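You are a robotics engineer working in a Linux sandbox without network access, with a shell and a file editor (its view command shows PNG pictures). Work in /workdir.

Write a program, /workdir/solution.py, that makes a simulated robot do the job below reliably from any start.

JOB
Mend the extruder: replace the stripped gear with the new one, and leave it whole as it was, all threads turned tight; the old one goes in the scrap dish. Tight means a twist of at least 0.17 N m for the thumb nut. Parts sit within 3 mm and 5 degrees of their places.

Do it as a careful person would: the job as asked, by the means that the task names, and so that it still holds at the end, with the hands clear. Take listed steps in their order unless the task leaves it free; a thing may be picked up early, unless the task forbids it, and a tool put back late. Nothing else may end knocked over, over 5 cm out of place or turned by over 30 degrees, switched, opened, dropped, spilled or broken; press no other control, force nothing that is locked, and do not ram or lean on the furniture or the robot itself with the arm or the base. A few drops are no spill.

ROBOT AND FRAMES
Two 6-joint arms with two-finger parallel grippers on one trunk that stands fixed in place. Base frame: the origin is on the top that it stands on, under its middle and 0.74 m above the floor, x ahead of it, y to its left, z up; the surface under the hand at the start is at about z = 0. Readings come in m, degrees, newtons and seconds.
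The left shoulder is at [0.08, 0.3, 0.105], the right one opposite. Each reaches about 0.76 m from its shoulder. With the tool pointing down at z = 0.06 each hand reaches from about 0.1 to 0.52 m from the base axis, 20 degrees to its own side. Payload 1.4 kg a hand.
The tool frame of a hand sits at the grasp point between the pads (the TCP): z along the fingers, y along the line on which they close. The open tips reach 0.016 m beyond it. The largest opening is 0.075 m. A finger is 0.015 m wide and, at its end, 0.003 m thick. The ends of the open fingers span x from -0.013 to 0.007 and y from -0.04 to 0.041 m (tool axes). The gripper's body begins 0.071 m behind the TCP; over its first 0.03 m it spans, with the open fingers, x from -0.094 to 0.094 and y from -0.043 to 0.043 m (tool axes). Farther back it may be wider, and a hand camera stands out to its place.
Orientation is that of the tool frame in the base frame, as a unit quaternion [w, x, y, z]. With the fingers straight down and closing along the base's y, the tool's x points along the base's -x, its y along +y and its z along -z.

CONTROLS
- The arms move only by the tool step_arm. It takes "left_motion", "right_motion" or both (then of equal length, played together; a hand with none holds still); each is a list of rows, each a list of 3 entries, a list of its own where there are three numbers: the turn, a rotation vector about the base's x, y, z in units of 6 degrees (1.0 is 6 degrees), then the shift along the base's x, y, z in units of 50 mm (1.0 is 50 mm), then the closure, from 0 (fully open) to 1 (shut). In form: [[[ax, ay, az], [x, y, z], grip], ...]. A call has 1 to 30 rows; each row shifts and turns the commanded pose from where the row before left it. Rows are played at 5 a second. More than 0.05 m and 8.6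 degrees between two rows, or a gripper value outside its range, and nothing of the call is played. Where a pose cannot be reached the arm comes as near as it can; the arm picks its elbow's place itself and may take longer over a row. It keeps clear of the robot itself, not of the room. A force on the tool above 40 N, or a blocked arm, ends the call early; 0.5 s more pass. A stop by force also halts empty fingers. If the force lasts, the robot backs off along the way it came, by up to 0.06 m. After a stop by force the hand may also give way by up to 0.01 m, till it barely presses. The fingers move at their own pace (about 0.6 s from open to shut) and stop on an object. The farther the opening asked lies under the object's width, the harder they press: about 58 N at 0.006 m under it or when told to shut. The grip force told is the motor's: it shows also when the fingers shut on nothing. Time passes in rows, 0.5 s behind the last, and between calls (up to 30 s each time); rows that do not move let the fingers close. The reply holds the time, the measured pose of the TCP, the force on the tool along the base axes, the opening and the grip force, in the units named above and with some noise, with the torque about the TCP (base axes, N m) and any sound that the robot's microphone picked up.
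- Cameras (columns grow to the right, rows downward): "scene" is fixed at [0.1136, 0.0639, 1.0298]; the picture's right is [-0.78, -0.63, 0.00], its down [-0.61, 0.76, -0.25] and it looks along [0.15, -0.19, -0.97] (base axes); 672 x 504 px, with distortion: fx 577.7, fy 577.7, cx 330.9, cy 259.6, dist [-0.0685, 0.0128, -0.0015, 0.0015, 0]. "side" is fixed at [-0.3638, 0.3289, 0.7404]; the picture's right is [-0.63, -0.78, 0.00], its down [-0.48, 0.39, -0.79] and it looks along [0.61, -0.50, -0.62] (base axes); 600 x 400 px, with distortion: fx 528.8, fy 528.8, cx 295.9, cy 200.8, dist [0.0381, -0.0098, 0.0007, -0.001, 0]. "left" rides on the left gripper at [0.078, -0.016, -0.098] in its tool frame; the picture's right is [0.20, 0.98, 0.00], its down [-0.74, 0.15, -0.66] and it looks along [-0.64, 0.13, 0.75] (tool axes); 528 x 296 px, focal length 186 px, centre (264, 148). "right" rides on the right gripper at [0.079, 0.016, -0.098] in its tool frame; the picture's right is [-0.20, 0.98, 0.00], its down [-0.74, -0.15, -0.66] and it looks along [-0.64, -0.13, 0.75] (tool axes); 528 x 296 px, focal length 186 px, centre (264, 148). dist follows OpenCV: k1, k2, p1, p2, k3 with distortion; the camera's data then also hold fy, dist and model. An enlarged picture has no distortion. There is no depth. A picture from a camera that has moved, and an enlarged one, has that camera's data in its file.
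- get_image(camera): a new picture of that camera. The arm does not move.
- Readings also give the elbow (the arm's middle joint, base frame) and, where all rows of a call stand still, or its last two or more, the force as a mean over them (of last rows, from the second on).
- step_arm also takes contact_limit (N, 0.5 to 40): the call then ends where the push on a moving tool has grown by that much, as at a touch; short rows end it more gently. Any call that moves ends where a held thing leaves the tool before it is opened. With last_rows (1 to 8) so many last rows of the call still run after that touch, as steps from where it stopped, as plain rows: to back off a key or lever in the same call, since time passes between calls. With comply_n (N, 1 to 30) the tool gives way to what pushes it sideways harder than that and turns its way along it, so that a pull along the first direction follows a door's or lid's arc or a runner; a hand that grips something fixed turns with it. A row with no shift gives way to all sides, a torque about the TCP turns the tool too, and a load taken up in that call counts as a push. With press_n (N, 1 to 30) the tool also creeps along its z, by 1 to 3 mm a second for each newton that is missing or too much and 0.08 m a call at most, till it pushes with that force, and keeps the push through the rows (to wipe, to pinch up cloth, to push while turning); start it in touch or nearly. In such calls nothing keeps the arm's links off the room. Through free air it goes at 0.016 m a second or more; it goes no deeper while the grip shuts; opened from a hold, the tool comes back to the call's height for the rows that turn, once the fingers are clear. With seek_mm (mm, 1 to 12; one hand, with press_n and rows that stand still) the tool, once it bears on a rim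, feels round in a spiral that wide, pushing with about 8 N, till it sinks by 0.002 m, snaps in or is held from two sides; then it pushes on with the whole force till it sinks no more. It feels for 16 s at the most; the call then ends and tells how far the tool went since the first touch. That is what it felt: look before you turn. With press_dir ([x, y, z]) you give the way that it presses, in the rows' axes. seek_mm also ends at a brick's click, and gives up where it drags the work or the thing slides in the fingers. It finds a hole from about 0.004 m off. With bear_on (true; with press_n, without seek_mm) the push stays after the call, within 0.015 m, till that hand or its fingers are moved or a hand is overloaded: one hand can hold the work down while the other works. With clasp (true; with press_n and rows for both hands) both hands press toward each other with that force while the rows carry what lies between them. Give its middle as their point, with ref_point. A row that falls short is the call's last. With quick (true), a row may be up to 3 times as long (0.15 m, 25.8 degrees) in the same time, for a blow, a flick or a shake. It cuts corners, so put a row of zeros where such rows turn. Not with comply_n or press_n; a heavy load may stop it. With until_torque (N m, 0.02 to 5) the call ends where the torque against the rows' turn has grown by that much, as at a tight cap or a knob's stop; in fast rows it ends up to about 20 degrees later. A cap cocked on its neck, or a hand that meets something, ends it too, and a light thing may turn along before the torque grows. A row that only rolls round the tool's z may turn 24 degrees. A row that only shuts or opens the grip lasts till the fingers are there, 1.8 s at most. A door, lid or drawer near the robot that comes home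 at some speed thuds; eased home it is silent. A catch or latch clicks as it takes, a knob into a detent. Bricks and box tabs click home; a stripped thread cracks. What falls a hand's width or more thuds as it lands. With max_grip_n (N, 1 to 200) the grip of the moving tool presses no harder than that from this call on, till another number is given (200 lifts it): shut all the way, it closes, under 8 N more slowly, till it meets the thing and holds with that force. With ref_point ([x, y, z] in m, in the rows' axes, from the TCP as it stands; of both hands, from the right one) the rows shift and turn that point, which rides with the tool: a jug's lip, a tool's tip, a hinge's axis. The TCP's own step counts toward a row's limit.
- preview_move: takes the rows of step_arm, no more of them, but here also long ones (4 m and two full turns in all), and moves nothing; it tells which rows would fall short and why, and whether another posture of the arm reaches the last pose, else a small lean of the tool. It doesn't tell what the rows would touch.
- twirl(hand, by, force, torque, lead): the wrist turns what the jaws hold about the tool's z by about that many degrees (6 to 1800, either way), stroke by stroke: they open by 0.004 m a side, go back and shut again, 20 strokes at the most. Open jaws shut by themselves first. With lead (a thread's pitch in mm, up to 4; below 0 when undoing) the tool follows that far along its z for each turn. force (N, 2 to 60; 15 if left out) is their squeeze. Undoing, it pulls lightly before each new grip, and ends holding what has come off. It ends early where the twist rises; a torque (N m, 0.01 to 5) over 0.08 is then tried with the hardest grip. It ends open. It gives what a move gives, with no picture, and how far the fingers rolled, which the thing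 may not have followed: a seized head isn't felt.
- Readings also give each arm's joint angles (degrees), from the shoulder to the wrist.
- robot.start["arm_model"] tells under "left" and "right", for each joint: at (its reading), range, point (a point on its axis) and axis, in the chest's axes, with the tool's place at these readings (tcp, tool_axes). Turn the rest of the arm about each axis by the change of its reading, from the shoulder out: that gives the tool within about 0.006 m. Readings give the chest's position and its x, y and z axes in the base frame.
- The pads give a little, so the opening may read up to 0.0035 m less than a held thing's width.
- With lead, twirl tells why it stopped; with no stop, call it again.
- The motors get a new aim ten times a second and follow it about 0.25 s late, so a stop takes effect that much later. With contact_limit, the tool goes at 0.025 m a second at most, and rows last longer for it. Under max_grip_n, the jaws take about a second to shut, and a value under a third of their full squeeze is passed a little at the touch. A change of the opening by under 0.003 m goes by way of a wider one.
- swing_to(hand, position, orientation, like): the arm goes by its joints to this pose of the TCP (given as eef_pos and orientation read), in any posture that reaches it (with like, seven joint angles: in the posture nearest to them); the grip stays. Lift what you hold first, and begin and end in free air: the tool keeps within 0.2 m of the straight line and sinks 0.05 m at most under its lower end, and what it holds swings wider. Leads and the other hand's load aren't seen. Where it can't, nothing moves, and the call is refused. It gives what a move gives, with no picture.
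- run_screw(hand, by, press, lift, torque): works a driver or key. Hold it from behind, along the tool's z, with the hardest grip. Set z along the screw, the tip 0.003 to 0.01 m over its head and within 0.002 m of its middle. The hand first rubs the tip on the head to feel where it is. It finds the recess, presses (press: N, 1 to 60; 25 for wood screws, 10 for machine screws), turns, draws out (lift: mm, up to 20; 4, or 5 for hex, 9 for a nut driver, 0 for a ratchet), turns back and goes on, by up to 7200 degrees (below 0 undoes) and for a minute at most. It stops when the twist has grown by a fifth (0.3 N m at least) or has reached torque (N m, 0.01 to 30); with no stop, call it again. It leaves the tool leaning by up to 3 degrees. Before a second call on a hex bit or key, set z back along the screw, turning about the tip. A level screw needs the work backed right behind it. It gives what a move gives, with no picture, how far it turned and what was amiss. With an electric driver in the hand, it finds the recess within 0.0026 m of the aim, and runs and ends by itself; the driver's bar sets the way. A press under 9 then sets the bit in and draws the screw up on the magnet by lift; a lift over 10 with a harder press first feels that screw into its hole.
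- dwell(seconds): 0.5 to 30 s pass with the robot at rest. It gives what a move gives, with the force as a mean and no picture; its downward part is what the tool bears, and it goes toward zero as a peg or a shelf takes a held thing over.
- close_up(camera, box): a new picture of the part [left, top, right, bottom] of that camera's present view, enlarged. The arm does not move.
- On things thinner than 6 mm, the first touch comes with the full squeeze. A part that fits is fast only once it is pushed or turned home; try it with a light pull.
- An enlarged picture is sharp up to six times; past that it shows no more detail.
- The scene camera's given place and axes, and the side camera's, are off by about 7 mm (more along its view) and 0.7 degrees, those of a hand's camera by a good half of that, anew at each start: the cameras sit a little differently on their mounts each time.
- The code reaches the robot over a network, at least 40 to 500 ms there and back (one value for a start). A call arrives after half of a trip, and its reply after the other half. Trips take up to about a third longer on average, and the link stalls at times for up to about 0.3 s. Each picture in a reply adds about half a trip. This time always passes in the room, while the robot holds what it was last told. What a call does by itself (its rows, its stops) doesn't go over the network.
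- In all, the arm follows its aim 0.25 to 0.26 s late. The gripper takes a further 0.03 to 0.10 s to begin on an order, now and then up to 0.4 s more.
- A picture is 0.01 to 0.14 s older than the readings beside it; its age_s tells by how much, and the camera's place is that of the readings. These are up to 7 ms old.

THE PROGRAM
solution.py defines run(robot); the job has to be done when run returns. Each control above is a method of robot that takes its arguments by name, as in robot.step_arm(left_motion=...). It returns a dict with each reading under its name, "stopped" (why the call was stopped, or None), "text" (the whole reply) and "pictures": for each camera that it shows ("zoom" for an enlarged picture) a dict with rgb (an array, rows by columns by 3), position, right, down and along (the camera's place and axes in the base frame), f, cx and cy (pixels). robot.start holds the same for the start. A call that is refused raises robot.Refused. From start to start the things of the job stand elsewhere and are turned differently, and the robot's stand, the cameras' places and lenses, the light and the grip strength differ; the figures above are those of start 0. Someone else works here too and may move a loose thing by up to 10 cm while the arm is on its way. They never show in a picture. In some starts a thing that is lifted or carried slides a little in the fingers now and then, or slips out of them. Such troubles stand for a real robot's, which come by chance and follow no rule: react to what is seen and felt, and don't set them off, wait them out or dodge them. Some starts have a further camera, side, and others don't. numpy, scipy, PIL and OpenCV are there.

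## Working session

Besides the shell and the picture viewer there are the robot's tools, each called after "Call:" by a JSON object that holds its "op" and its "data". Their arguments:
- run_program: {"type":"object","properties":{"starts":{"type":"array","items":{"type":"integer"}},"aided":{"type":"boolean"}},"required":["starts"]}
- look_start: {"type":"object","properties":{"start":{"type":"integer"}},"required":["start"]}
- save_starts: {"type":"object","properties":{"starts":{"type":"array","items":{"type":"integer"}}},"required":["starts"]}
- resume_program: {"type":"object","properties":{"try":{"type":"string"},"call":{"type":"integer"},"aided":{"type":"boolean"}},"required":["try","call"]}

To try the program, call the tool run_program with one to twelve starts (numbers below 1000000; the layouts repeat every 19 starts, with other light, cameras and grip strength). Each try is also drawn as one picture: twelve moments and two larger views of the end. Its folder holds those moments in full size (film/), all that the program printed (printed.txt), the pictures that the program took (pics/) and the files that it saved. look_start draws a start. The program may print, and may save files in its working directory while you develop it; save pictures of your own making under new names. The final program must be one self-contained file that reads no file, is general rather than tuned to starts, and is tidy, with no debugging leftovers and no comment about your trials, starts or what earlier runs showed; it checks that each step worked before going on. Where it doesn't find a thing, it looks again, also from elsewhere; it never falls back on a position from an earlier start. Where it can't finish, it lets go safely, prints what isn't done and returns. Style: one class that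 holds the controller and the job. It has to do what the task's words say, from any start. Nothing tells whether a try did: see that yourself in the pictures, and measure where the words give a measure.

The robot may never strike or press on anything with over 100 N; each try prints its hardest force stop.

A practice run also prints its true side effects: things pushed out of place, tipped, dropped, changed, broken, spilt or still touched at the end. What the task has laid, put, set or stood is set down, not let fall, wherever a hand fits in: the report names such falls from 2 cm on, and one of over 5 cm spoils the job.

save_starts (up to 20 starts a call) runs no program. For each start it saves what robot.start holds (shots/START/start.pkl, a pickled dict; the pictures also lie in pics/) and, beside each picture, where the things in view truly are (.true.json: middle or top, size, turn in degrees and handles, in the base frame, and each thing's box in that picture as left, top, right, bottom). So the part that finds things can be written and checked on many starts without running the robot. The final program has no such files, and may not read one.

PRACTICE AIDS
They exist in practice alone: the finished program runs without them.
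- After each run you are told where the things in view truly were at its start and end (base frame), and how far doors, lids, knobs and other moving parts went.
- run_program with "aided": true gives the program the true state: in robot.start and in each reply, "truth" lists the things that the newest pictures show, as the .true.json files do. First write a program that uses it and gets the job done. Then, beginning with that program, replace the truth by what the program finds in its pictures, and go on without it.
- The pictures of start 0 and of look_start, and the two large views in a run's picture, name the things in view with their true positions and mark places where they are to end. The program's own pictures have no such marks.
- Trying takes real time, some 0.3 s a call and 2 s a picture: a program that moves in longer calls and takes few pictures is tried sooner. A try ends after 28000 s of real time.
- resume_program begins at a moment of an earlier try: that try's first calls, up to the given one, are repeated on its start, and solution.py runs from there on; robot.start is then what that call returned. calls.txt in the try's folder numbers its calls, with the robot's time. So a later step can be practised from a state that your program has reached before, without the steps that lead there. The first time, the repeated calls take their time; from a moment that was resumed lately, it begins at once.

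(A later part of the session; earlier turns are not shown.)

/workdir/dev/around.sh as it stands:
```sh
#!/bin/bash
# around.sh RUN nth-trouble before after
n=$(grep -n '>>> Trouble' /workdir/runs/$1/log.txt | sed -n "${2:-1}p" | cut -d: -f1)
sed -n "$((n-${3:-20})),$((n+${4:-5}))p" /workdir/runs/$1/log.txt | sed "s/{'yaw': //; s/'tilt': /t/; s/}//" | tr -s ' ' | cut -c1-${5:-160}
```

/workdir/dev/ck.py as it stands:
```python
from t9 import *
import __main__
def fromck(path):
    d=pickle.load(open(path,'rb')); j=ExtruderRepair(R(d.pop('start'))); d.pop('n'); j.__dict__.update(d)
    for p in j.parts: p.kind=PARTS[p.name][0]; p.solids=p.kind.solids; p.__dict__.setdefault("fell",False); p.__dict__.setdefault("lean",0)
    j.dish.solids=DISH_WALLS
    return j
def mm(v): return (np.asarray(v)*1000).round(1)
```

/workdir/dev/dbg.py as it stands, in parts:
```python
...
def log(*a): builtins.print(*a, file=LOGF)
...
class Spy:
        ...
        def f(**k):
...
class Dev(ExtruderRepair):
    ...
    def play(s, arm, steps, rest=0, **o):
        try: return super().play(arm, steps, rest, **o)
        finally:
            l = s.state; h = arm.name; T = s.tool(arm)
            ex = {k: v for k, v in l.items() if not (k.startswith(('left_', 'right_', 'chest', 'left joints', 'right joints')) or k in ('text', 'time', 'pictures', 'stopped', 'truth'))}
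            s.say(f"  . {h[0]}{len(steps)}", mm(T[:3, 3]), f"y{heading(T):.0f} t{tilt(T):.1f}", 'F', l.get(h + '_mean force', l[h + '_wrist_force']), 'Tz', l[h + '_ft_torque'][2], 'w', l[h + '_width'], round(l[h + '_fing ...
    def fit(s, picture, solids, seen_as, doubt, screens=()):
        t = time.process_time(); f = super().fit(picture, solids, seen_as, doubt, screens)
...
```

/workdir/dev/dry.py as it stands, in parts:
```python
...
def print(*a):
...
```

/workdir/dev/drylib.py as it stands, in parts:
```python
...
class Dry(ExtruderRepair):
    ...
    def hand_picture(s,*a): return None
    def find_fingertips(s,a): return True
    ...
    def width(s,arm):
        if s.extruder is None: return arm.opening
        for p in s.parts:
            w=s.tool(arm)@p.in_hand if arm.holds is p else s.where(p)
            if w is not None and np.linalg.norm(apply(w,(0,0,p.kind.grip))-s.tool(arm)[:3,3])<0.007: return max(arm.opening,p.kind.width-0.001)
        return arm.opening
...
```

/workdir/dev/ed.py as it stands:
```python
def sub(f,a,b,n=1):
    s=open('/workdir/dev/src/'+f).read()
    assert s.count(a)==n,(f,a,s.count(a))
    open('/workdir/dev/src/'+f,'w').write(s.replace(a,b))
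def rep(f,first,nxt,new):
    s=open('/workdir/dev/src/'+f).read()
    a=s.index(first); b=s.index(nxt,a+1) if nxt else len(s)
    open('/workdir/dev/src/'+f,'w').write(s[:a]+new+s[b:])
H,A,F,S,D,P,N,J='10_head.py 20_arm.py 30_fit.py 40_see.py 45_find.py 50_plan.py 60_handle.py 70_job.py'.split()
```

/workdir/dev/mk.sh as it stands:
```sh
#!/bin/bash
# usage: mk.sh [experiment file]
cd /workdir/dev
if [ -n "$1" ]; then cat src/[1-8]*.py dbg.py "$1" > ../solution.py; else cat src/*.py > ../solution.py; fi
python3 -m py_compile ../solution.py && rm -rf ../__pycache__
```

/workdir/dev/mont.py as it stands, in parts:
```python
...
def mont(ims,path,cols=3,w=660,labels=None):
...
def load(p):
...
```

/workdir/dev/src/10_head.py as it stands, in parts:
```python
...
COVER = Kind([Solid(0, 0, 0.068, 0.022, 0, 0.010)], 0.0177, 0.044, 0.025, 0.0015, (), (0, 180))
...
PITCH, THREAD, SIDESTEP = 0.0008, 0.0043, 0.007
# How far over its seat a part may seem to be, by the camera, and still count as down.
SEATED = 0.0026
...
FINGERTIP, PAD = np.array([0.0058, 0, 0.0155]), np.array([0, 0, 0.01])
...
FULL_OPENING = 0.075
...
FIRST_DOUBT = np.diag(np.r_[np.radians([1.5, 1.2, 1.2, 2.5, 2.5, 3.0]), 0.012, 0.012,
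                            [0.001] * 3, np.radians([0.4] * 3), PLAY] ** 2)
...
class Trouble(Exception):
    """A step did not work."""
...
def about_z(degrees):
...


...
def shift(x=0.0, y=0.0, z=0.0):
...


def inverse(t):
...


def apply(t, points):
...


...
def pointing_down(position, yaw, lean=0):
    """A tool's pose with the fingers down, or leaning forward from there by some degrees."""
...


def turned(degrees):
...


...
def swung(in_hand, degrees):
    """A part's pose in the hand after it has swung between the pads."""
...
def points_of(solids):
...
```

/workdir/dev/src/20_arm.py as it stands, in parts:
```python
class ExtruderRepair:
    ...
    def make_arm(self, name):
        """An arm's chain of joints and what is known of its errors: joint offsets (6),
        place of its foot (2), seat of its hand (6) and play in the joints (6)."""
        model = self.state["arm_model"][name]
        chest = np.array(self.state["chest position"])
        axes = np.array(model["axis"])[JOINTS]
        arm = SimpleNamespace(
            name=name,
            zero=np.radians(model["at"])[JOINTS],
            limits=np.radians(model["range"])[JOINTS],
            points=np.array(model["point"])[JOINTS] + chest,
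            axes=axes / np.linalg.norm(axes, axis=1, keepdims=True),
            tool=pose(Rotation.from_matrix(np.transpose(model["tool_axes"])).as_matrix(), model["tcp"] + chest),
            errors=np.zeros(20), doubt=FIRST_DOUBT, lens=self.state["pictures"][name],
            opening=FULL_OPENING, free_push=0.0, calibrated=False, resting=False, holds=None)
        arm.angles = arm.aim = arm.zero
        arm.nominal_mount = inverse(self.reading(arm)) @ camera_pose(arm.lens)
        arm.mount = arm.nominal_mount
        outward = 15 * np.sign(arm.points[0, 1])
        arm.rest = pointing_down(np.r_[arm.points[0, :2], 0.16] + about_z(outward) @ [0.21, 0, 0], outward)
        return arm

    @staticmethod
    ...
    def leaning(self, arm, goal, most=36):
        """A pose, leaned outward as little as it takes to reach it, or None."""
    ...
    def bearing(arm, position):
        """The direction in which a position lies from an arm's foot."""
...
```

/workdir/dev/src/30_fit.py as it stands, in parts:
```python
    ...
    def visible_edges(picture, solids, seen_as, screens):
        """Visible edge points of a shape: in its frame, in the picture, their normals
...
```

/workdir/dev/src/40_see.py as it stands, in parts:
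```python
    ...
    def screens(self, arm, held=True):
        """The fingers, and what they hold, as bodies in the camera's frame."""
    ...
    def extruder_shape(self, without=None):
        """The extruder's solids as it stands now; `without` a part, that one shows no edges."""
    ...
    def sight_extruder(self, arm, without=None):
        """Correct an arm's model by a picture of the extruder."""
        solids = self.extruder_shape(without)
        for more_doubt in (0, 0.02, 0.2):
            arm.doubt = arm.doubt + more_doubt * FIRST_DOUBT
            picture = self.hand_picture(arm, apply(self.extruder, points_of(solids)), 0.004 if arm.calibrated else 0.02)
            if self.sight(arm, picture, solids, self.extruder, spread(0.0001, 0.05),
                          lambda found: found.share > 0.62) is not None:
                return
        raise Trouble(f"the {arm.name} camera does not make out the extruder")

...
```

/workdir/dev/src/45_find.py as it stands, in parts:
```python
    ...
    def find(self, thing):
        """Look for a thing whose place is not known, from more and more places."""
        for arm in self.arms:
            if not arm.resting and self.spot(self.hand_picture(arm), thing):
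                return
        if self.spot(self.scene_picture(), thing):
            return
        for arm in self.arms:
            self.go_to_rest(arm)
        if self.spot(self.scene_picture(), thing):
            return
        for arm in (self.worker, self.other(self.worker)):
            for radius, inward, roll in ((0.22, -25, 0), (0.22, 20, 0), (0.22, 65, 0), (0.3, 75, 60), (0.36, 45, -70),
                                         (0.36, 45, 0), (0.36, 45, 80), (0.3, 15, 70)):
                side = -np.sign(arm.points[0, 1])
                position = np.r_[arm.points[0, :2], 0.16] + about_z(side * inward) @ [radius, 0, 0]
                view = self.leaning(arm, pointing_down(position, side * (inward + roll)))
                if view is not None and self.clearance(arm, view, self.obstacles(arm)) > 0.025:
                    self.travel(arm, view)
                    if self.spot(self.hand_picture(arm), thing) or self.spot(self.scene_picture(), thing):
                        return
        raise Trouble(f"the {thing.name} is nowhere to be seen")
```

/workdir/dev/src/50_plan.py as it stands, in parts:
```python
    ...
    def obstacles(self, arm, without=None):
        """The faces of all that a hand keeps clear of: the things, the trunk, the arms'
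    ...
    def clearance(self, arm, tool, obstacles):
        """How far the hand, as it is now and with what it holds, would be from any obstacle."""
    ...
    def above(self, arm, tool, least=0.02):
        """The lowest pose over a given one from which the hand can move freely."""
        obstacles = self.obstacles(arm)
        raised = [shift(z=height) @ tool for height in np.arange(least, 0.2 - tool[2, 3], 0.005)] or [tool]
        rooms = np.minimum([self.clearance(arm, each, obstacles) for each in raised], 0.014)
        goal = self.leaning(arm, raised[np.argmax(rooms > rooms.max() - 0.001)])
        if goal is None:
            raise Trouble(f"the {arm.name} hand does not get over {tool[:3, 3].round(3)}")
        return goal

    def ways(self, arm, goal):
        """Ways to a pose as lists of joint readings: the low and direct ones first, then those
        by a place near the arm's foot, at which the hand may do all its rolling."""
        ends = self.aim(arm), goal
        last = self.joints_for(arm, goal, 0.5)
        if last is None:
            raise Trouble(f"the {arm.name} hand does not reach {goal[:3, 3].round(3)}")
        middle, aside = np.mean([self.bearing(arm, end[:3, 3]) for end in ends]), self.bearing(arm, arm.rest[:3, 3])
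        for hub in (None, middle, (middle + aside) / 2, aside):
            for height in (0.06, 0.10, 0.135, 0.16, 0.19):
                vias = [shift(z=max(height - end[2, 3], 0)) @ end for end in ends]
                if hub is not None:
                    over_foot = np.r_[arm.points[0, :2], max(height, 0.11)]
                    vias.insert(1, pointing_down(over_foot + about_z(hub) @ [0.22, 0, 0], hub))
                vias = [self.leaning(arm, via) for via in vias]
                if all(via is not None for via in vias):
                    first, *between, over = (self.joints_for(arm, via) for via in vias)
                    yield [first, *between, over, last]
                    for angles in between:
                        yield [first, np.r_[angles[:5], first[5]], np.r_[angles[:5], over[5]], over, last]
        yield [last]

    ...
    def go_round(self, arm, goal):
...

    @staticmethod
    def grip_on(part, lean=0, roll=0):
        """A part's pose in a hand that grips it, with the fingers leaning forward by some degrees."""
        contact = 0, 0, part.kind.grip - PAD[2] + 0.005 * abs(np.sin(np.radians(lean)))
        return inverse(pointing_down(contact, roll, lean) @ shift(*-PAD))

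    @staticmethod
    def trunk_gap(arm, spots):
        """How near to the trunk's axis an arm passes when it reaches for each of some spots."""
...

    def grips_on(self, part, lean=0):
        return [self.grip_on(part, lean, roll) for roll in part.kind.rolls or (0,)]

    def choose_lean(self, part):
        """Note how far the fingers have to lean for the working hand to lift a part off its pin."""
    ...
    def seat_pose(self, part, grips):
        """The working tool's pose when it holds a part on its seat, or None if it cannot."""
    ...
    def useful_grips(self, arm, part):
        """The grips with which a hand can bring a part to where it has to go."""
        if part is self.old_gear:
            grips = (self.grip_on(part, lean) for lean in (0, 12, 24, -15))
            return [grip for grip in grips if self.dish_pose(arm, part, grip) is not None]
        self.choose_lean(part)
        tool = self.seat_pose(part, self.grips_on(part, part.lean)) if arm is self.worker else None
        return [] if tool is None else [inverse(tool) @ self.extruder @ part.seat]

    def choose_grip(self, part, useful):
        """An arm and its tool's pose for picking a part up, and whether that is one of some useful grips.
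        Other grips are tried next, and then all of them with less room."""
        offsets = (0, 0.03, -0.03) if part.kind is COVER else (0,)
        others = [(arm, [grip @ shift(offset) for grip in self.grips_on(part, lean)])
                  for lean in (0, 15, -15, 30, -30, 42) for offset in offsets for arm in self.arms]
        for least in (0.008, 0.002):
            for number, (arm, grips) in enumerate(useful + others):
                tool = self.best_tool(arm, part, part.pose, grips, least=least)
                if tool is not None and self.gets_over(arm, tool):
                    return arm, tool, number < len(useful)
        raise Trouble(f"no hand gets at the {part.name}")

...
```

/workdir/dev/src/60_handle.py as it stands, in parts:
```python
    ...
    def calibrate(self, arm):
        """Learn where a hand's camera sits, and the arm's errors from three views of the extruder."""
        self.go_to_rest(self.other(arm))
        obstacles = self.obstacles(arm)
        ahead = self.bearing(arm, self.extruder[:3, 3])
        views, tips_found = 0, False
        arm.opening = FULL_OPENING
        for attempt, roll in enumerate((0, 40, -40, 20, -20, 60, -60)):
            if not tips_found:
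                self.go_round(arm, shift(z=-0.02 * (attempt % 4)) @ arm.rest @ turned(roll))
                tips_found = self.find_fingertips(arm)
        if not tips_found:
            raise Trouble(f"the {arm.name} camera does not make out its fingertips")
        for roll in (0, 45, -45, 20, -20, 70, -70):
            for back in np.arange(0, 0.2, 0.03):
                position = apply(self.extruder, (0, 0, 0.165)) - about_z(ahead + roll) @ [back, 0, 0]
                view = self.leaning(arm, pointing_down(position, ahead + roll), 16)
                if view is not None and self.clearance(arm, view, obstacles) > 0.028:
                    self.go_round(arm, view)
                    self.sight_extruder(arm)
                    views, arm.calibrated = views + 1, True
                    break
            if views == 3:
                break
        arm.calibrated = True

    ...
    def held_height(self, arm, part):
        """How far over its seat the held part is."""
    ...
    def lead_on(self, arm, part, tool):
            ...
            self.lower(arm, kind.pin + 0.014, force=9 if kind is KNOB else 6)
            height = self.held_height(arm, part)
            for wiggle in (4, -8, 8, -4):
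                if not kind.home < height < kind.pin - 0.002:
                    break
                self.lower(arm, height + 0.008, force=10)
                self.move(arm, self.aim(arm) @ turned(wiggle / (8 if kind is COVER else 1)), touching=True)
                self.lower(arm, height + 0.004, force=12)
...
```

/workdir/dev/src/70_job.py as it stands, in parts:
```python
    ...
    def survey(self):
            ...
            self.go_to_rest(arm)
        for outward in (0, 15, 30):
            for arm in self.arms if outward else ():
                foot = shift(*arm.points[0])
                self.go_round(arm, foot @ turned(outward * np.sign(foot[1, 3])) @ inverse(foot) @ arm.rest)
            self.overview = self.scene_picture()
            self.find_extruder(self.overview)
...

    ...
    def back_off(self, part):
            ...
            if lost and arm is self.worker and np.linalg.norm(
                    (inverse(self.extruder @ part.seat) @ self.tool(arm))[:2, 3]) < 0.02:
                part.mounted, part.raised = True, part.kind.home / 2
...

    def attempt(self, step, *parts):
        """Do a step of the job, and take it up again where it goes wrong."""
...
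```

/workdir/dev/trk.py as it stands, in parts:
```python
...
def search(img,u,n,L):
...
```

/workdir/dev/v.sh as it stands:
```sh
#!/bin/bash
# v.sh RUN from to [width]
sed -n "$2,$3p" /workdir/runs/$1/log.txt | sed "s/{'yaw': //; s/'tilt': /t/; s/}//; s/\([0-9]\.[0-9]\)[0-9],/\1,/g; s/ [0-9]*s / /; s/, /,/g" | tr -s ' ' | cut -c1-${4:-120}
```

View /tmp/m1.png

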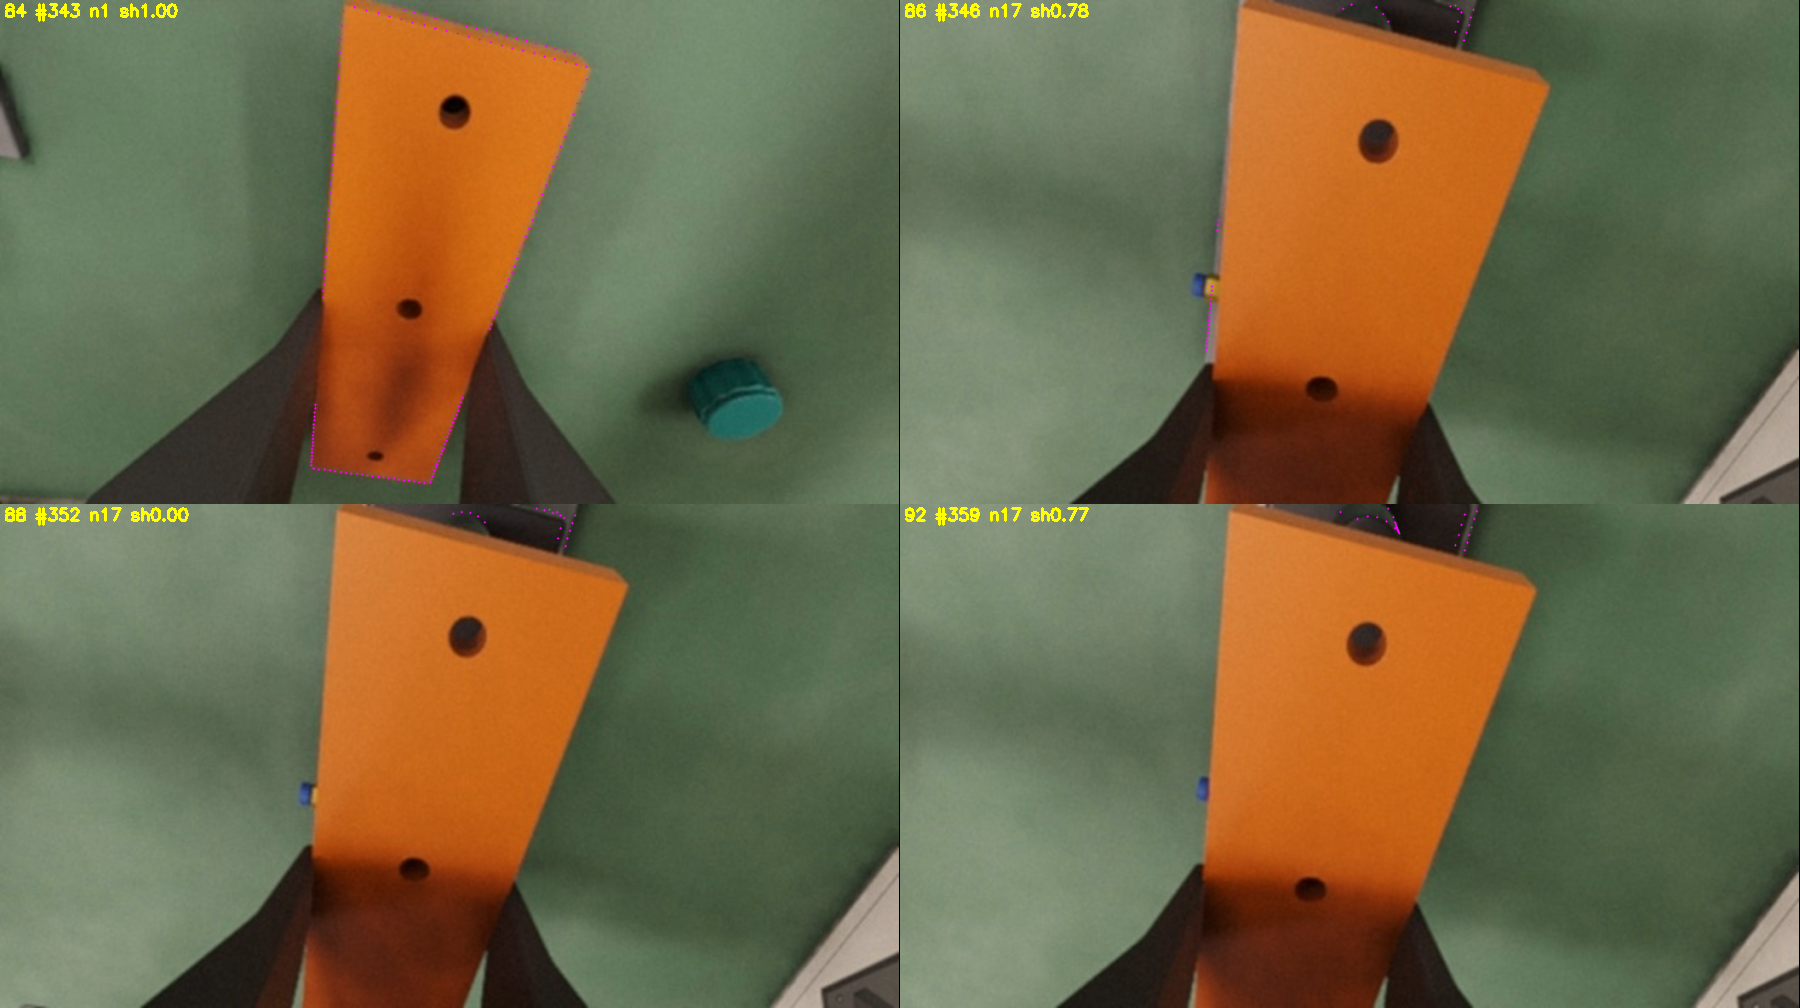

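```bash
cd /workdir/dev && for r in 116 126 143 304 313 315 319 321; do echo $r $(grep "tips\[.*left" ../runs/025_start$r/log.txt | cut -d' ' -f3-) '|' $(sed -n '/Done: put on the new gear/,/Done: put on the cover/p' ../runs/025_start$r/log.txt | grep " held " | sed 's/.*held//; s/at.*//' | tr -s ' '| head -4); done
cat > t15.py <<'EOF'
from ck import *
for r in (116,126,143,304,313,315,319,321):
    cks=sorted(glob.glob(f'/workdir/runs/025_start{r}/ck_*.pkl'),key=lambda f:int(f.split('_')[-1][:-4]))
    j=fromck(cks[7]); arm=j.worker; c=j.cover; j.width=lambda a:0.0432
    out=[]
    for behind in (0,0.006,0.01,0.014,0.02):
        row=[]
        for sw in (-5,0,5):
            g=inverse(pointing_down((-behind,0,COVER.grip-PAD[2]),0,0)@shift(*-PAD)); g=swung(g,sw)
            c.in_hand=g; arm.holds=c
            cam=shift(z=0.029)@c.seat@inverse(g)@arm.mount
            row.append(len(j.visible_edges(dict(arm.lens,f=arm.lens['f']*2.3,cx=arm.lens['cx']*2.3,cy=arm.lens['cy']*2.3,rgb=np.zeros((680,1214,3))),j.extruder_shape(),inverse(cam),j.screens(arm))[0]))
        out.append(row)
    print(r,mm(arm.mount[:3,3]),out)
EOF
python3 t15.py
```

```text
116 tips[5] left False [0. 0. 0.] tips[6] left False [0. 0. 0.] tips[7] left False [0. 0. 0.] tips[8] left True [ 1.3 -5.9 -2.1] | [-0.2 -0.2 18.5] axis [ 0.4 -0.3] [-0.3 -0.3 18.7] axis [ 0.6 -0.3] [-0.3 -0.3 18.6] axis [ 0.7 -0.3] [-0.3 -0.3 18.6] axis [ 0.6 -0.2]
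126 tips[5] left True [ 11.3 -1.5 -10.2] | [ 1.1 -0. 18. ] axis [-0.1 -0.2] [ 1.1 -0.1 18.1] axis [-0.2 -0. ] [ 1.1 -0.1 18.1] axis [-0.2 0.1] [ 1.1 -0.1 18.1] axis [-0.2 0.1]
143 tips[3] left True [-3.3 5.9 -0.7] | [ 0.7 -0.1 18.3] axis [-4.1 -0. ] [ 0.7 -0.3 18.3] axis [-4.4 0.1] [ 0.7 -0.3 18.2] axis [-4.2 0.3] [ 0.7 -0.2 18.3] axis [-4.3 0.4]
304 tips[3] left True [-1.2 -0.6 -0.7] | [ 0.7 -0.1 17.1] axis [ 0.2 -0.4] [ 0. -0.1 20.3] axis [-0.3 -0.3] [ 0. -0.1 20.1] axis [-0.2 -0.2] [ 0. -0.1 20.1] axis [-0.2 -0.2]
313 tips[3] left True [-6.9 0.8 9.2] | [ 0.4 0. 17.3] axis [-0.2 -0.2] [ 0.5 -0.2 17.2] axis [-0.5 -0.2] [ 0.5 -0.2 17.3] axis [-0.3 -0.2] [ 0.4 -0.2 17.3] axis [-0.4 -0.2]
315 tips[5] left True [-3.4 -1.1 0.6] | thing left the tool; the commanded pose is now the measured one'} [-0.4 -0.2 17.7] axis [-0.3 -0.1] thing left the tool; the commanded pose is now the measured one'} [30.1 0.2 18.4] axis [ 0.3 -0.1]
319 tips[3] left True [-2.3 -1.2 2.8] | [ 0.6 -0.1 17.2] axis [ 0.2 -0.1] [ 1.7 -0.2 20.3] axis [-0.4 -0. ] [ 1.7 -0.3 20.3] axis [-0.4 0. ] [ 1. -0.1 20.6] axis [-0.5 0.1]
321 tips[7] left False [0. 0. 0.] tips[8] left True [ 2.7 -0.3 -2.3] | [ 0.4 -0.2 17.1] axis [-0.1 -0.1] thing left the tool; the commanded pose is now the measured one'} [-0.2 -0.2 17.3] axis [-0.4 -0. ] [-0.2 -0.1 17.7] axis [-0.2 -0.2]
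116 [ 80.  -22.7 -99. ] [[82, 122, 134], [144, 145, 159], [156, 172, 172], [163, 202, 180], [207, 237, 219]]
126 [  87.1  -17.7 -104.2] [[146, 142, 162], [160, 189, 179], [201, 214, 198], [206, 240, 226], [224, 248, 267]]
143 [ 75.7 -10.  -97.9] [[6, 34, 20], [71, 70, 73], [87, 81, 103], [106, 107, 119], [160, 157, 144]]
304 [ 76.8 -16.7 -98.2] [[60, 102, 85], [123, 120, 135], [138, 132, 145], [155, 166, 156], [200, 210, 177]]
313 [ 72.  -15.1 -88. ] [[50, 70, 52], [62, 105, 94], [122, 116, 129], [137, 131, 143], [160, 182, 159]]
315 [ 75.5 -17.  -96.6] [[57, 92, 75], [119, 118, 124], [133, 124, 140], [150, 158, 152], [199, 203, 170]]
319 [ 75.8 -17.9 -94.6] [[61, 98, 86], [123, 117, 132], [137, 127, 144], [153, 160, 157], [200, 200, 176]]
321 [ 80.9 -16.7 -99.8] [[120, 119, 129], [140, 137, 156], [153, 170, 170], [195, 199, 179], [210, 237, 221]]
```

```bash
cd /workdir/dev && python3 - <<'EOF'
from ed import *
sub(H,'''# How far over its seat a part may seem''','''# How far behind its middle the cover is gripped, so that the camera sees past its end to the extruder.
BEHIND = 0.014
# How far over its seat a part may seem''')
rep(P,'''    @staticmethod
    def grip_on''','''    @staticmethod
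    def trunk_gap''','''    @staticmethod
    def grips_on(part, lean=0, behind=0.0):
        """A part's poses in a hand that grips it some way behind its middle, with the fingers leaning forward."""
        contact = -behind, 0, part.kind.grip - PAD[2] + 0.005 * abs(np.sin(np.radians(lean)))
        tool = pointing_down(contact, 0, lean) @ shift(*-PAD)
        return [inverse(turned(roll) @ tool) for roll in part.kind.rolls or (0,)]

''')
sub(P,'''    def grips_on(self, part, lean=0):
        return [self.grip_on(part, lean, roll) for roll in part.kind.rolls or (0,)]

''','')
sub(P,'''            grips = (self.grip_on(part, lean) for lean in (0, 12, 24, -15))
''','''            grips = [grip for lean in (0, 12, 24, -15) for grip in self.grips_on(part, lean)]
''')
sub(P,'''        tool = self.seat_pose(part, self.grips_on(part, part.lean)) if arm is self.worker else None
''','''        grips = self.grips_on(part, part.lean, BEHIND * (part.kind is COVER))
        tool = self.seat_pose(part, grips) if arm is self.worker else None
''')
sub(P,'''        others = [(arm, [grip @ shift(offset) for grip in self.grips_on(part, lean)])
                  for lean in (0, 15, -15, 30, -30, 42) for offset in offsets for arm in self.arms]
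''','''        others = [(arm, self.grips_on(part, lean, behind))
                  for lean in (0, 15, -15, 30, -30, 42) for behind in offsets for arm in self.arms]
''')
sub(S,'''        """Correct an arm's model by a picture of the extruder."""
        solids = self.extruder_shape(without)
        for more_doubt in (0, 0.02, 0.2):
            arm.doubt = arm.doubt + more_doubt * FIRST_DOUBT
            picture = self.hand_picture(arm, apply(self.extruder, points_of(solids)), 0.004 if arm.calibrated else 0.02)
''','''        """Correct an arm's model by a picture of the extruder, unless a held part hides it."""
        solids = self.extruder_shape(without)
        for more_doubt in (0, 0.02, 0.2):
            arm.doubt = arm.doubt + more_doubt * FIRST_DOUBT
            picture = self.hand_picture(arm, apply(self.extruder, points_of(solids)), 0.004 if arm.calibrated else 0.02)
            seen_as = inverse(picture["pose"]) @ self.extruder
            if arm.holds and len(self.visible_edges(picture, solids, seen_as, self.screens(arm))[0]) < 40:
                return
''')
sub(J,"[:2, 3]) < 0.02:","[:2, 3]) < 0.03:")
s=open('drylib.py').read()
s=s.replace("[:3,3])<0.007: return max","[:3,3])<(0.035 if p.kind is COVER else 0.007): return max")
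open('drylib.py','w').write(s)
EOF
grep -n "grip_on(" src/*.py; python3 - <<'EOF'
import sys; sys.path.insert(0,'/workdir/dev')
from mont import *
A=load('/workdir/runs/025_start116/log.pkl'); B=load('/workdir/runs/025_start321/log.pkl')
L=[A[5],A[6],A[7],A[8],B[7],B[8]]
mont([c['rgb'][:,:,::-1] for c in L],'/tmp/m1.png',3,520,[c['tag'] for c in L])
EOF
./around.sh 025_start315 5 200 3 110 | grep -v "^#[0-9]* [0-9]*s \. \|fit\[" | tail -50
```

```text
 TRUE feed knob [233. 40. 118.] -90.0, t1
 TRUE feed knob [233. 41. 117.] -90.0, t1
#838 1331s lower -> True
#838 1331s held_height left feed knob
#840 1332s held [-0.1 -0.1 17. ] axis [0.1 0.6] at [242.3 38.3 107.7]
#841 1332s held_height -> 0.0136 raised 0.0
#841 1332s draw_off left feed knob
 TRUE feed knob [234. 39. 120.] -90.0, t1
#842 1334s draw_off -> True raised 0.0
#842 1334s line_up left feed knob [243.2 35.8 111. ]
#843 1334s held [-0.1 -0.1 17. ] axis [0. 0.6] at [243.3 36.8 111.3]
 TRUE feed knob [234. 39. 121.] -90.0, t1
 TRUE feed knob [234. 38. 121.] -90.0, t1
 TRUE feed knob [232. 39. 120.] -90.0, t1
#848 1340s held [-0. -0.1 17. ] axis [0.1 0.6] at [242.1 36. 110.8]
 TRUE feed knob [233. 38. 120.] -90.0, t1
#853 1344s held [-0.1 -0.1 17. ] axis [0.1 0.6] at [242.4 35.9 110.7]
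 TRUE feed knob [233. 38. 121.] -90.0, t1
 TRUE feed knob [232. 38. 120.] -91.0, t1
#861 1355s lower left 0.027
 TRUE feed knob [230. 40. 117.] -91.0, t1
 TRUE feed knob [231. 40. 117.] -91.0, t1
#864 1358s lower -> True
#864 1358s held_height left feed knob
#866 1360s held [-0.1 -0.1 17. ] axis [0.1 0.6] at [241.1 38.1 107.6]
#867 1360s held_height -> 0.0137 raised 0.0
#867 1360s draw_off left feed knob
 TRUE feed knob [232. 38. 122.] -91.0, t1
#868 1362s draw_off -> True raised 0.0
#868 1362s line_up left feed knob [245.4 38. 111. ]
#869 1362s held [-0.1 -0.1 17. ] axis [0.1 0.6] at [241.6 35.9 112.6]
 TRUE feed knob [233. 40. 122.] -90.0, t1
 TRUE feed knob [233. 41. 121.] -90.0, t1
 TRUE feed knob [234. 41. 120.] -90.0, t1
#875 1368s held [-0.1 -0.1 17. ] axis [0.1 0.6] at [244.4 38.4 110.6]
 TRUE feed knob [235. 40. 120.] -90.0, t1
#881 1375s held [-0.1 -0.1 17. ] axis [0.1 0.6] at [244.8 37.9 110.9]
#883 1377s lower left 0.027
 TRUE feed knob [234. 42. 118.] -90.0, t1
 TRUE feed knob [233. 43. 117.] -90.0, t1
#886 1381s lower -> True
#886 1381s held_height left feed knob
#888 1382s held [-0.1 -0.1 17.1] axis [0.1 0.6] at [243. 40.6 107.4]
#889 1382s held_height -> 0.0136 raised 0.0
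#889 1382s draw_off left feed knob
 TRUE feed knob [234. 42. 121.] -90.0, t1
#890 1385s draw_off -> True raised 0.0
>>> Trouble: the feed knob does not go onto its pin.
#890 1385s back_off feed knob
 TRUE feed knob [234. 42. 131.] -90.0, t1
```

View /tmp/m1.png

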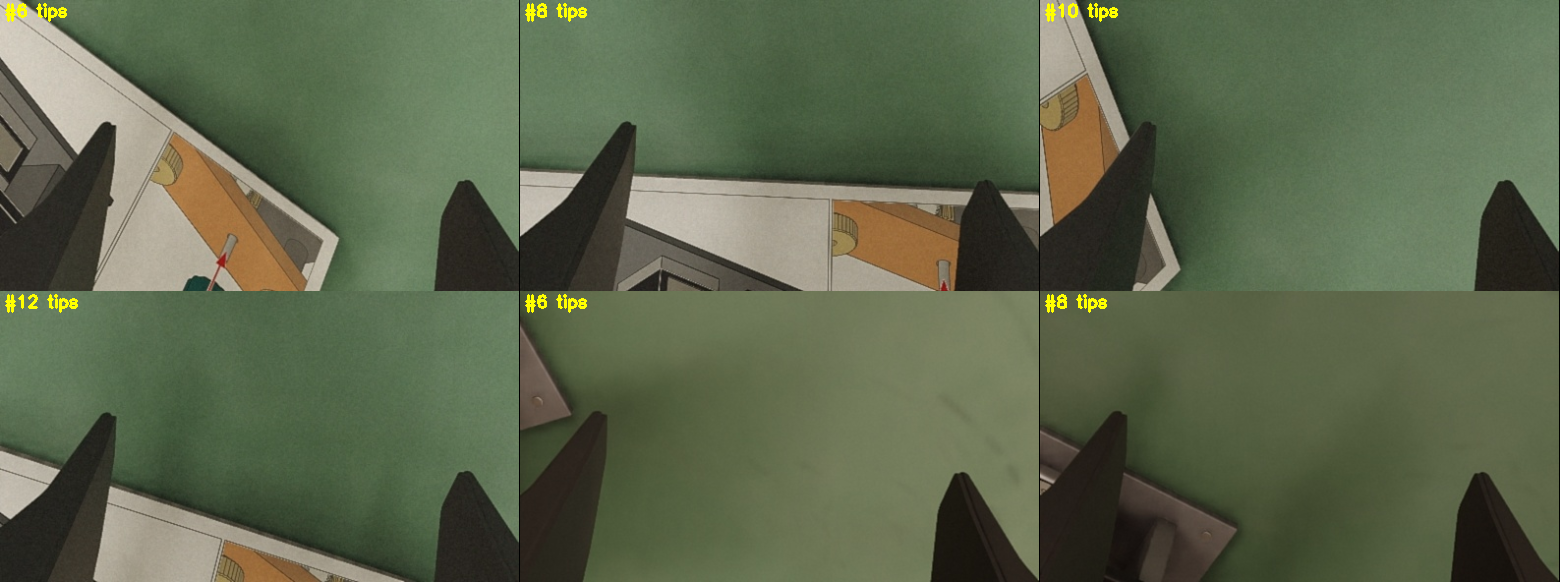

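```bash
cd /workdir/dev && n=$(grep -n "lead_on left feed" ../runs/025_start315/log.txt | head -1 | cut -d: -f1); ./v.sh 025_start315 $n $((n+88)) 100 | grep -v "n2 sh"
```

```text
#668 lead_on left feed knob [244.3 37. 110.9]
#668 go_round left [244.3 37. 140.9]
 TRUE feed knob [234. 37. 134.] -90.0,t1
#669 . l18 [244.5 35. 143.7] y-60 t0.7 F [-1.5,2.1,-1.23] Tz 0.01 w 0.0235 50 
#670 held [-0.2 -0. 17.2] axis [0. 0.3] at [243.8 34.4 126.3]
#671 fit[203] n22 sh0.91 e606 [ 1.1 -0. 1.4] [ 0. -0.5 -0.3] 0.6s
 TRUE feed knob [232. 42. 122.] -90.0,t1
#672 . l2 [242.3 38.9 130.2] y-60 t1.1 F [0.2,-0.4,0.5] Tz -0.01 w 0.0235 50 
 TRUE feed knob [233. 40. 123.] -90.0,t0
#673 . l1 [244.3 37.4 131.5] y-60 t0.6 F [-1.1,1.6,-1.23] Tz 0.03 w 0.0235 50 
#673 line_up left feed knob [244.3 36.9 111. ]
#674 held [-0.1 -0.1 17. ] axis [-0.1 0.4] at [243.3 37.2 114.1]
#675 fit[205] n22 sh0.89 e585 [0.5 1.1 0. ] [ 0.1 -0.2 0. ] 0.5s
 TRUE feed knob [233. 40. 122.] -90.0,t0
#676 . l1 [244.5 37.5 129.9] y-60 t0.7 F [-0.6,0.3,0.51] Tz 0.0 w 0.0235 50 
 TRUE feed knob [233. 40. 121.] -90.0,t0
#677 . l1 [244. 37.5 129.2] y-60 t0.8 F [-0.0,-0.1,0.9] Tz 0.05 w 0.0235 50 
 TRUE feed knob [233. 39. 120.] -90.0,t1
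#678 . l1 [244.4 37.1 128.2] y-60 t0.9 F [-0.7,1.0,-0.1] Tz 0.05 w 0.0235 50 
#679 held [-0. -0.1 17. ] axis [-0.1 0.5] at [243.5 37.3 111.4]
#680 fit[207] n22 sh0.89 e584 [0.2 0.6 0.2] [ 0.1 -0.1 0. ] 0.6s
 TRUE feed knob [234. 39. 118.] -90.0,t0
#681 . l1 [244.6 36.2 125.8] y-60 t0.7 F [0.5,-1.2,0.47] Tz -0.01 w 0.0235 50 
 TRUE feed knob [234. 38. 118.] -90.0,t0
#682 . l1 [245.2 36.2 126.4] y-60 t0.6 F [0.3,-0.1,-1.02] Tz 0.03 w 0.0235 50 
 TRUE feed knob [235. 38. 118.] -90.0,t0
#683 . l1 [245.1 35.6 127.1] y-60 t0.4 F [-0.2,-0.5,-1.27] Tz 0.0 w 0.0235 50 
 TRUE feed knob [235. 38. 120.] -90.0,t0
#684 . l1 [244.8 36.1 129. ] y-60 t0.1 F [0.8,-2.1,0.41] Tz 0.03 w 0.0235 50 
 TRUE feed knob [234. 39. 120.] -90.0,t0
#685 . l1 [244. 37.1 128.2] y-60 t0.3 F [1.3,-2.4,0.75] Tz 0.05 w 0.0235 50 
#686 held [-0.1 -0.1 17. ] axis [-0.1 0.6] at [243.1 36.8 111.2]
#687 fit[209] n22 sh0.91 e582 [ 0.6 -0. 0.4] [ 0.1 -0.1 -0. ] 0.6s
 TRUE feed knob [234. 40. 120.] -90.0,t0
#688 . l1 [244. 37.6 127.9] y-60 t0.4 F [1.1,-2.1,0.63] Tz 0.01 w 0.0235 50 
#689 . l1 [244.5 37.8 127.8] y-60 t0.5 F [0.3,0.0,-0.36] Tz 0.0 w 0.0235 50 
#690 . l1 [244.2 37.5 127.9] y-60 t0.4 F [0.3,-0.3,-0.52] Tz 0.02 w 0.0235 50 
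 TRUE feed knob [234. 39. 120.] -90.0,t0
#691 . l1 [244.3 36.5 128.5] y-60 t0.2 F [-1.0,1.0,-1.3] Tz 0.05 w 0.0235 50 
#692 . l1 [244.2 36.6 128.7] y-60 t0.2 F [-0.0,-0.1,-0.31] Tz 0.02 w 0.0235 50 
#692 lower left 0.027
 TRUE feed knob [233. 40. 119.] -90.0,t0
#693 . l1 [243.8 38.1 127. ] y-60 t0.6 F [0.8,-1.3,0.74] Tz 0.04 w 0.0235 50 
 TRUE feed knob [233. 41. 117.] -90.0,t0
#694 . l1 [243.9 38.1 125.2] y-60 t0.6 F [1.1,-1.7,0.94] Tz 0.01 w 0.0235 50 
#695 . l1 [243.9 37.9 124.7] y-60 t0.3 F [1.0,-2.1,5.83] Tz 0.02 w 0.0235 50 
#696 . l1 [243.9 38. 124.4] y-60 t0.2 F [1.3,-2.8,8.99] Tz 0.0 w 0.0235 50 
#696 lower -> True
#696 held_height left feed knob
#697 . l1 [243.5 38. 125.1] y-60 t0.1 F [1.6,-2.4,4.96] Tz 0.0 w 0.0235 50 
#698 held [-0.1 -0.1 17.1] axis [-0. 0.6] at [242.5 38. 108. ]
#699 fit[211] n22 sh0.91 e585 [0.4 0.1 0.2] [ 0.1 -0.1 -0. ] 0.5s
#699 held_height -> 0.0138 raised 0.0
#699 draw_off left feed knob
 TRUE feed knob [234. 40. 120.] -90.0,t1
#700 . l1 [244.3 37.6 128.8] y-60 t0.2 F [-1.0,1.4,-0.94] Tz -0.03 w 0.0235 50 
#700 draw_off -> True raised 0.0
#700 line_up left feed knob [244.3 36.9 111. ]
#701 held [-0.1 -0.1 17. ] axis [-0. 0.6] at [243.4 37.3 111.7]
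#702 fit[213] n22 sh0.91 e582 [-0.1 0.1 0.2] [ 0. -0. 0.] 0.5s
 TRUE feed knob [234. 40. 121.] -90.0,t1
#703 . l1 [244.7 37.9 128.3] y-60 t0.2 F [-1.3,1.7,-0.66] Tz -0.03 w 0.0235 50 
#704 . l1 [244.5 37.6 128.3] y-60 t0.2 F [-0.8,1.0,-0.96] Tz -0.01 w 0.0235 50 
 TRUE feed knob [234. 39. 121.] -90.0,t1
#705 . l1 [244.6 36.2 128.7] y-60 t0.3 F [-1.2,2.3,-0.99] Tz -0.01 w 0.0235 50 
#706 . l1 [244.6 36.3 128.8] y-60 t0.4 F [-0.4,0.2,-0.32] Tz -0.01 w 0.0235 50 
 TRUE feed knob [233. 40. 119.] -90.0,t0
#707 . l1 [243.9 37.8 127. ] y-60 t0.1 F [1.2,-1.1,0.35] Tz 0.01 w 0.0235 50 
 TRUE feed knob [234. 40. 120.] -90.0,t1
#708 . l1 [244.1 37. 127.6] y-60 t0.1 F [-0.4,1.5,-1.02] Tz 0.01 w 0.0235 50 
#709 held [-0.1 -0.1 17. ] axis [-0.1 0.6] at [243.5 36.8 110.7]
 TRUE feed knob [234. 39. 120.] -90.0,t1
#710 fit[215] n22 sh0.90 e580 [0.3 0.2 0.2] [ 0. -0.1 -0. ] 0.6s
#711 . l1 [244.1 37.1 127.6] y-60 t0.1 F [-0.3,1.2,-1.15] Tz 0.04 w 0.0235 50 
#712 held [-0.1 -0.1 17. ] axis [-0.1 0.7] at [243.5 36.9 110.6]
#713 fit[217] n22 sh0.91 e579 [ 0. -0.1 0. ] [ 0. 0. -0.] 0.5s
 TRUE feed knob [234. 39. 121.] -90.0,t1
#714 . l1 [245.1 36.7 128.6] y-60 t0.3 F [-1.1,1.7,-1.14] Tz -0.01 w 0.0235 50 
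#715 . l1 [244.6 36.6 128.5] y-60 t0.3 F [0.1,-0.2,-0.14] Tz -0.02 w 0.0235 49 
 TRUE feed knob [234. 39. 120.] -90.0,t1
#716 . l1 [244.6 36.7 128.5] y-60 t0.3 F [0.0,-0.3,0.22] Tz 0.02 w 0.0235 50 
```

```bash
cd /workdir/dev && cat > stat.py <<'EOF'
import glob,re,sys
for f in sorted(sum((glob.glob(f'/workdir/runs/{p}*/log.txt') for p in sys.argv[1:]),[])):
    out=[];cur=None
    for l in open(f):
        m=re.search(r'lead_on left (\w+)',l)
        if m: cur=[m[1][:3],0,0]; out.append(cur)
        if cur and re.search(r' line_up left',l): cur[1]+=1
        if cur and re.search(r' held_height left',l): cur[2]+=1
    print(f.split('/')[-2],' '.join(f'{a}:{b}/{c}' for a,b,c in out))
EOF
mv stat.py st1.py; python3 st1.py 020 021 025; ls ../runs/025_start315/ck*; grep -l "seek_mm" /workdir/runs/*/solution.py /workdir/dev/*.py | head
```

```text
020_start115 new:1/1 cov:1/1 fir:1/1 sec:1/1 fee:1/1
020_start117 new:3/3 cov:1/1 fir:1/1 sec:1/1 fee:1/1
020_start118 new:1/1 cov:1/1 fir:1/1 sec:2/2 fee:2/2
020_start119 
020_start120 new:1/1 cov:1/1 fir:1/1 sec:1/1 fee:1/1
020_start121 new:1/1 cov:1/1 fir:1/1 sec:1/1 fee:1/1
020_start122 new:1/1 cov:1/1 fir:1/1 sec:1/1 fee:1/1
020_start124 new:1/1 cov:1/1 fir:1/1 sec:2/2 fee:1/1
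021_start116 
021_start119 new:1/1 cov:1/1 fir:1/1 sec:1/1 sec:1/1 sec:1/1 sec:1/1 sec:1/1 sec:1/1 sec:1/1 sec:1/1 fee:1/1
021_start126 
021_start127 new:2/2 cov:1/2 fir:2/2 sec:1/1 sec:1/1 fee:2/2
021_start128 new:1/1 cov:1/1 fir:1/1 sec:1/1 fee:1/1
021_start130 new:1/1 cov:1/1 fir:1/1 sec:1/1 fee:1/1
021_start132 new:1/1 cov:1/1 fir:1/1 sec:1/1 fee:1/1
021_start143 new:1/1 cov:1/1 fir:1/1 sec:1/1
025_start116 new:1/1 cov:1/1 fir:1/1 sec:1/1 fee:1/1
025_start126 new:1/1 cov:1/1 fir:1/1 sec:1/1 fee:1/1
025_start143 new:1/1 cov:1/0 cov:1/0 cov:0/0 cov:1/0 cov:1/0 cov:2/1 cov:1/0 cov:0/0
025_start304 new:1/1 cov:1/1 fir:1/1 sec:1/1 fee:1/1
025_start313 new:1/1 cov:0/0 cov:0/0 cov:0/0 cov:0/0 cov:1/1 fir:1/1 sec:1/1 fee:1/1
025_start315 new:0/0 new:1/1 cov:0/0 cov:1/1 fir:1/1 sec:1/1 fee:10/10 fee:2/2
025_start319 new:1/1 cov:1/1 fir:0/0 fir:1/1 sec:1/1 fee:2/2
025_start321 new:1/1 cov:0/0 cov:1/1 fir:1/1 sec:1/1 fee:2/2
../runs/025_start315/ck_0.pkl
../runs/025_start315/ck_104.pkl
../runs/025_start315/ck_13.pkl
../runs/025_start315/ck_170.pkl
../runs/025_start315/ck_198.pkl
../runs/025_start315/ck_231.pkl
../runs/025_start315/ck_350.pkl
../runs/025_start315/ck_39.pkl
../runs/025_start315/ck_458.pkl
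../runs/025_start315/ck_559.pkl
../runs/025_start315/ck_654.pkl
../runs/025_start315/ck_954.pkl
```

```bash
cd /workdir/dev && python3 - <<'EOF'
from ed import *
sub(N,'''            height = self.held_height(arm, part)
            for wiggle in''','''            height = self.held_height(arm, part)
            if height > kind.pin - 0.002 and kind is not COVER:
                self.play(arm, [], rest=2, press_n=8, seek_mm=4, press_dir=[0, 0, -1])
                arm.aim = arm.angles
                height = self.held_height(arm, part)
            for wiggle in''')
rep(N,'''        obstacles = self.obstacles(arm)
        ahead = self.bearing''','''        for roll in (0, 45, -45''','''        obstacles, side = self.obstacles(arm), np.sign(arm.points[0, 1])
        arm.opening = FULL_OPENING
        for outward, roll in ((15, 0), (30, 0), (0, 0), (30, 40), (15, -40), (-20, 0), (45, 0), (-40, 0), (15, 70)):
            view = self.leaning(arm, self.near_foot(arm, side * outward, 0.16, side * roll))
            if view is not None and self.clearance(arm, view, obstacles) > 0.02:
                self.go_round(arm, view)
                if self.find_fingertips(arm):
                    break
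        else:
            raise Trouble(f"the {arm.name} camera does not make out its fingertips")
        ahead, views = self.bearing(arm, self.extruder[:3, 3]), 0
''')
sub(A,'''        outward = 15 * np.sign(arm.points[0, 1])
        arm.rest = pointing_down(np.r_[arm.points[0, :2], 0.16] + about_z(outward) @ [0.21, 0, 0], outward)
        return arm
''','''        arm.rest = self.near_foot(arm, 15 * np.sign(arm.points[0, 1]), 0.16)
        return arm

    @staticmethod
    def near_foot(arm, bearing, height, roll=0, radius=0.21):
        """A pose of the tool in some direction from an arm's foot, and by default close to it."""
        return pointing_down(np.r_[arm.points[0, :2], height] + about_z(bearing) @ [radius, 0, 0], bearing + roll)
''')
sub(P,'''                    over_foot = np.r_[arm.points[0, :2], max(height, 0.11)]
                    vias.insert(1, pointing_down(over_foot + about_z(hub) @ [0.22, 0, 0], hub))
''','''                    vias.insert(1, self.near_foot(arm, hub, max(height, 0.11), radius=0.22))
''')
sub(D,'''                position = np.r_[arm.points[0, :2], 0.16] + about_z(side * inward) @ [radius, 0, 0]
                view = self.leaning(arm, pointing_down(position, side * (inward + roll)))
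''','''                view = self.leaning(arm, self.near_foot(arm, side * inward, 0.16, side * roll, radius))
''')
sub(J,'''        for outward in (0, 15, 30):
            for arm in self.arms if outward else ():
                foot = shift(*arm.points[0])
                self.go_round(arm, foot @ turned(outward * np.sign(foot[1, 3])) @ inverse(foot) @ arm.rest)
''','''        for outward in (None, 30, 45):
            for arm in self.arms if outward else ():
                self.go_round(arm, self.near_foot(arm, outward * np.sign(arm.points[0, 1]), 0.16))
''')
EOF
cat > x30.py <<'EOF'
def run(robot):
    j = Dev(robot, '/workdir/runs/025_start315/ck_654.pkl'); j.state = robot.start
    play = j.play
    def p2(arm, steps, rest=0, **o):
        try: return play(arm, steps, rest, **o)
        finally:
            if 'seek_mm' in o: builtins.print('SEEK', j.state['stopped'], '|', [l for l in j.state['text'].split('\n') if not l.startswith(('left_', 'right_', 'chest'))])
    j.play = p2
    try:
        j.attempt(j.put_on, j.knob)
    except Exception: builtins.print(traceback.format_exc()[-600:])
EOF
./mk.sh x30.py; sed -n 654,655p ../runs/025_start315/calls.txt | cut -c1-100
```

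```text
654 1131.1 s close_up
655 1131.6 s close_up
```

Call:
{"op": "resume_program", "data": {"try": "025_start315", "call": 654, "aided": true}}

```text
start 315: the program ran to its end; ended at 1131 s after 0 calls; force stops 0; side effects: none; picture: runs/026_start315/film.png
truly, at the start (base frame, m): new gear middle [0.205, -0.206, 0.01], turned -119.0 degrees; extruder cover middle [0.235, 0.03, 0.087], turned -90.0 degrees; thumb nut middle [0.235, 0.086, 0.099], turned -90.0 degrees; thumb nut middle [0.235, -0.026, 0.099], turned -90.0 degrees; feed knob middle [0.235, 0.039, 0.103], turned -90.0 degrees; scrap top [0.313, -0.094, 0.004], turned 70.0 degrees; scrap dish middle [0.313, -0.094, 0.013], turned 70.0 degrees; leaflet middle [0.528, 0.02, 0.133], turned -84.0 degrees; filament spool middle [0.615, -0.51, 0.033], turned 144.0 degrees; stock carton middle [0.615, 0.55, 0.055], turned -95.0 degrees
truly, at the end (base frame, m): new gear middle [0.235, 0.015, 0.069], turned -137.0 degrees; extruder cover middle [0.235, 0.031, 0.087], turned -91.0 degrees; thumb nut middle [0.235, 0.086, 0.099], turned -84.0 degrees; thumb nut middle [0.235, -0.026, 0.099], turned -87.0 degrees; feed knob middle [0.293, 0.323, 0.009], turned -19.0 degrees; stripped gear middle [0.314, -0.092, 0.014], turned 21.0 degrees; scrap top [0.313, -0.094, 0.004], turned 70.0 degrees; scrap dish middle [0.313, -0.094, 0.013], turned 70.0 degrees; leaflet middle [0.528, 0.02, 0.133], turned -84.0 degrees; filament spool middle [0.615, -0.51, 0.033], turned 144.0 degrees
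, line 1952, in attempt
    s.ckpt(f'{s.robot.n}'); return super().attempt(step, *parts)
    ~~~~~~^^^^^^^^^^^^^^^^
  File "solution.py", line 1958, in ckpt
    pickle.dump({k: v for k, v in s.__dict__.items() if k not in ('robot', 'pics', 'np', 'depth', 'last', 'hp')} | {'n': s.robot.n, 'start': dict(s.robot.start)}, open(f'ck_{name}.pkl', 'wb'))
    ~~~~~~~~~~~^^^^^^^^^^^^^^^^^^^^^^^^^^^^^^^^^^^^^^^^^^^^^^^^^^^^^^^^^^^^^^^^^^^^^^^^^^^^^^^^^^^^^^^^^^^^^^^^^^^^^^^^^^^^^^^^^^^^^^^^^^^^^^^^^^^^^^^^^^^^^^^^^^^^^^^^^^^^^^^^^^^^^^^^^^^^^^^^^
AttributeError: Can't get local object 'run.<locals>.p2'
```

```bash
cd /workdir/dev && python3 - <<'EOF'
s=open('dbg.py').read()
s=s.replace("            l = s.state; h = arm.name; T = s.tool(arm)\n","            l = s.state; h = arm.name; T = s.tool(arm)\n            if 'seek_mm' in o: log('SEEK', l['stopped'], '|', [x for x in l['text'].split('\\n') if not x.startswith(('left_', 'right_', 'chest', 'left ', 'right '))])\n")
open('dbg.py','w').write(s)
EOF
cat > x30.py <<'EOF'
def run(robot):
    j = Dev(robot, '/workdir/runs/025_start315/ck_654.pkl'); j.state = robot.start
    try:
        j.attempt(j.put_on, j.knob)
    except Exception: builtins.print(traceback.format_exc()[-600:])
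EOF
./mk.sh x30.py
```

```text
(no output)
```

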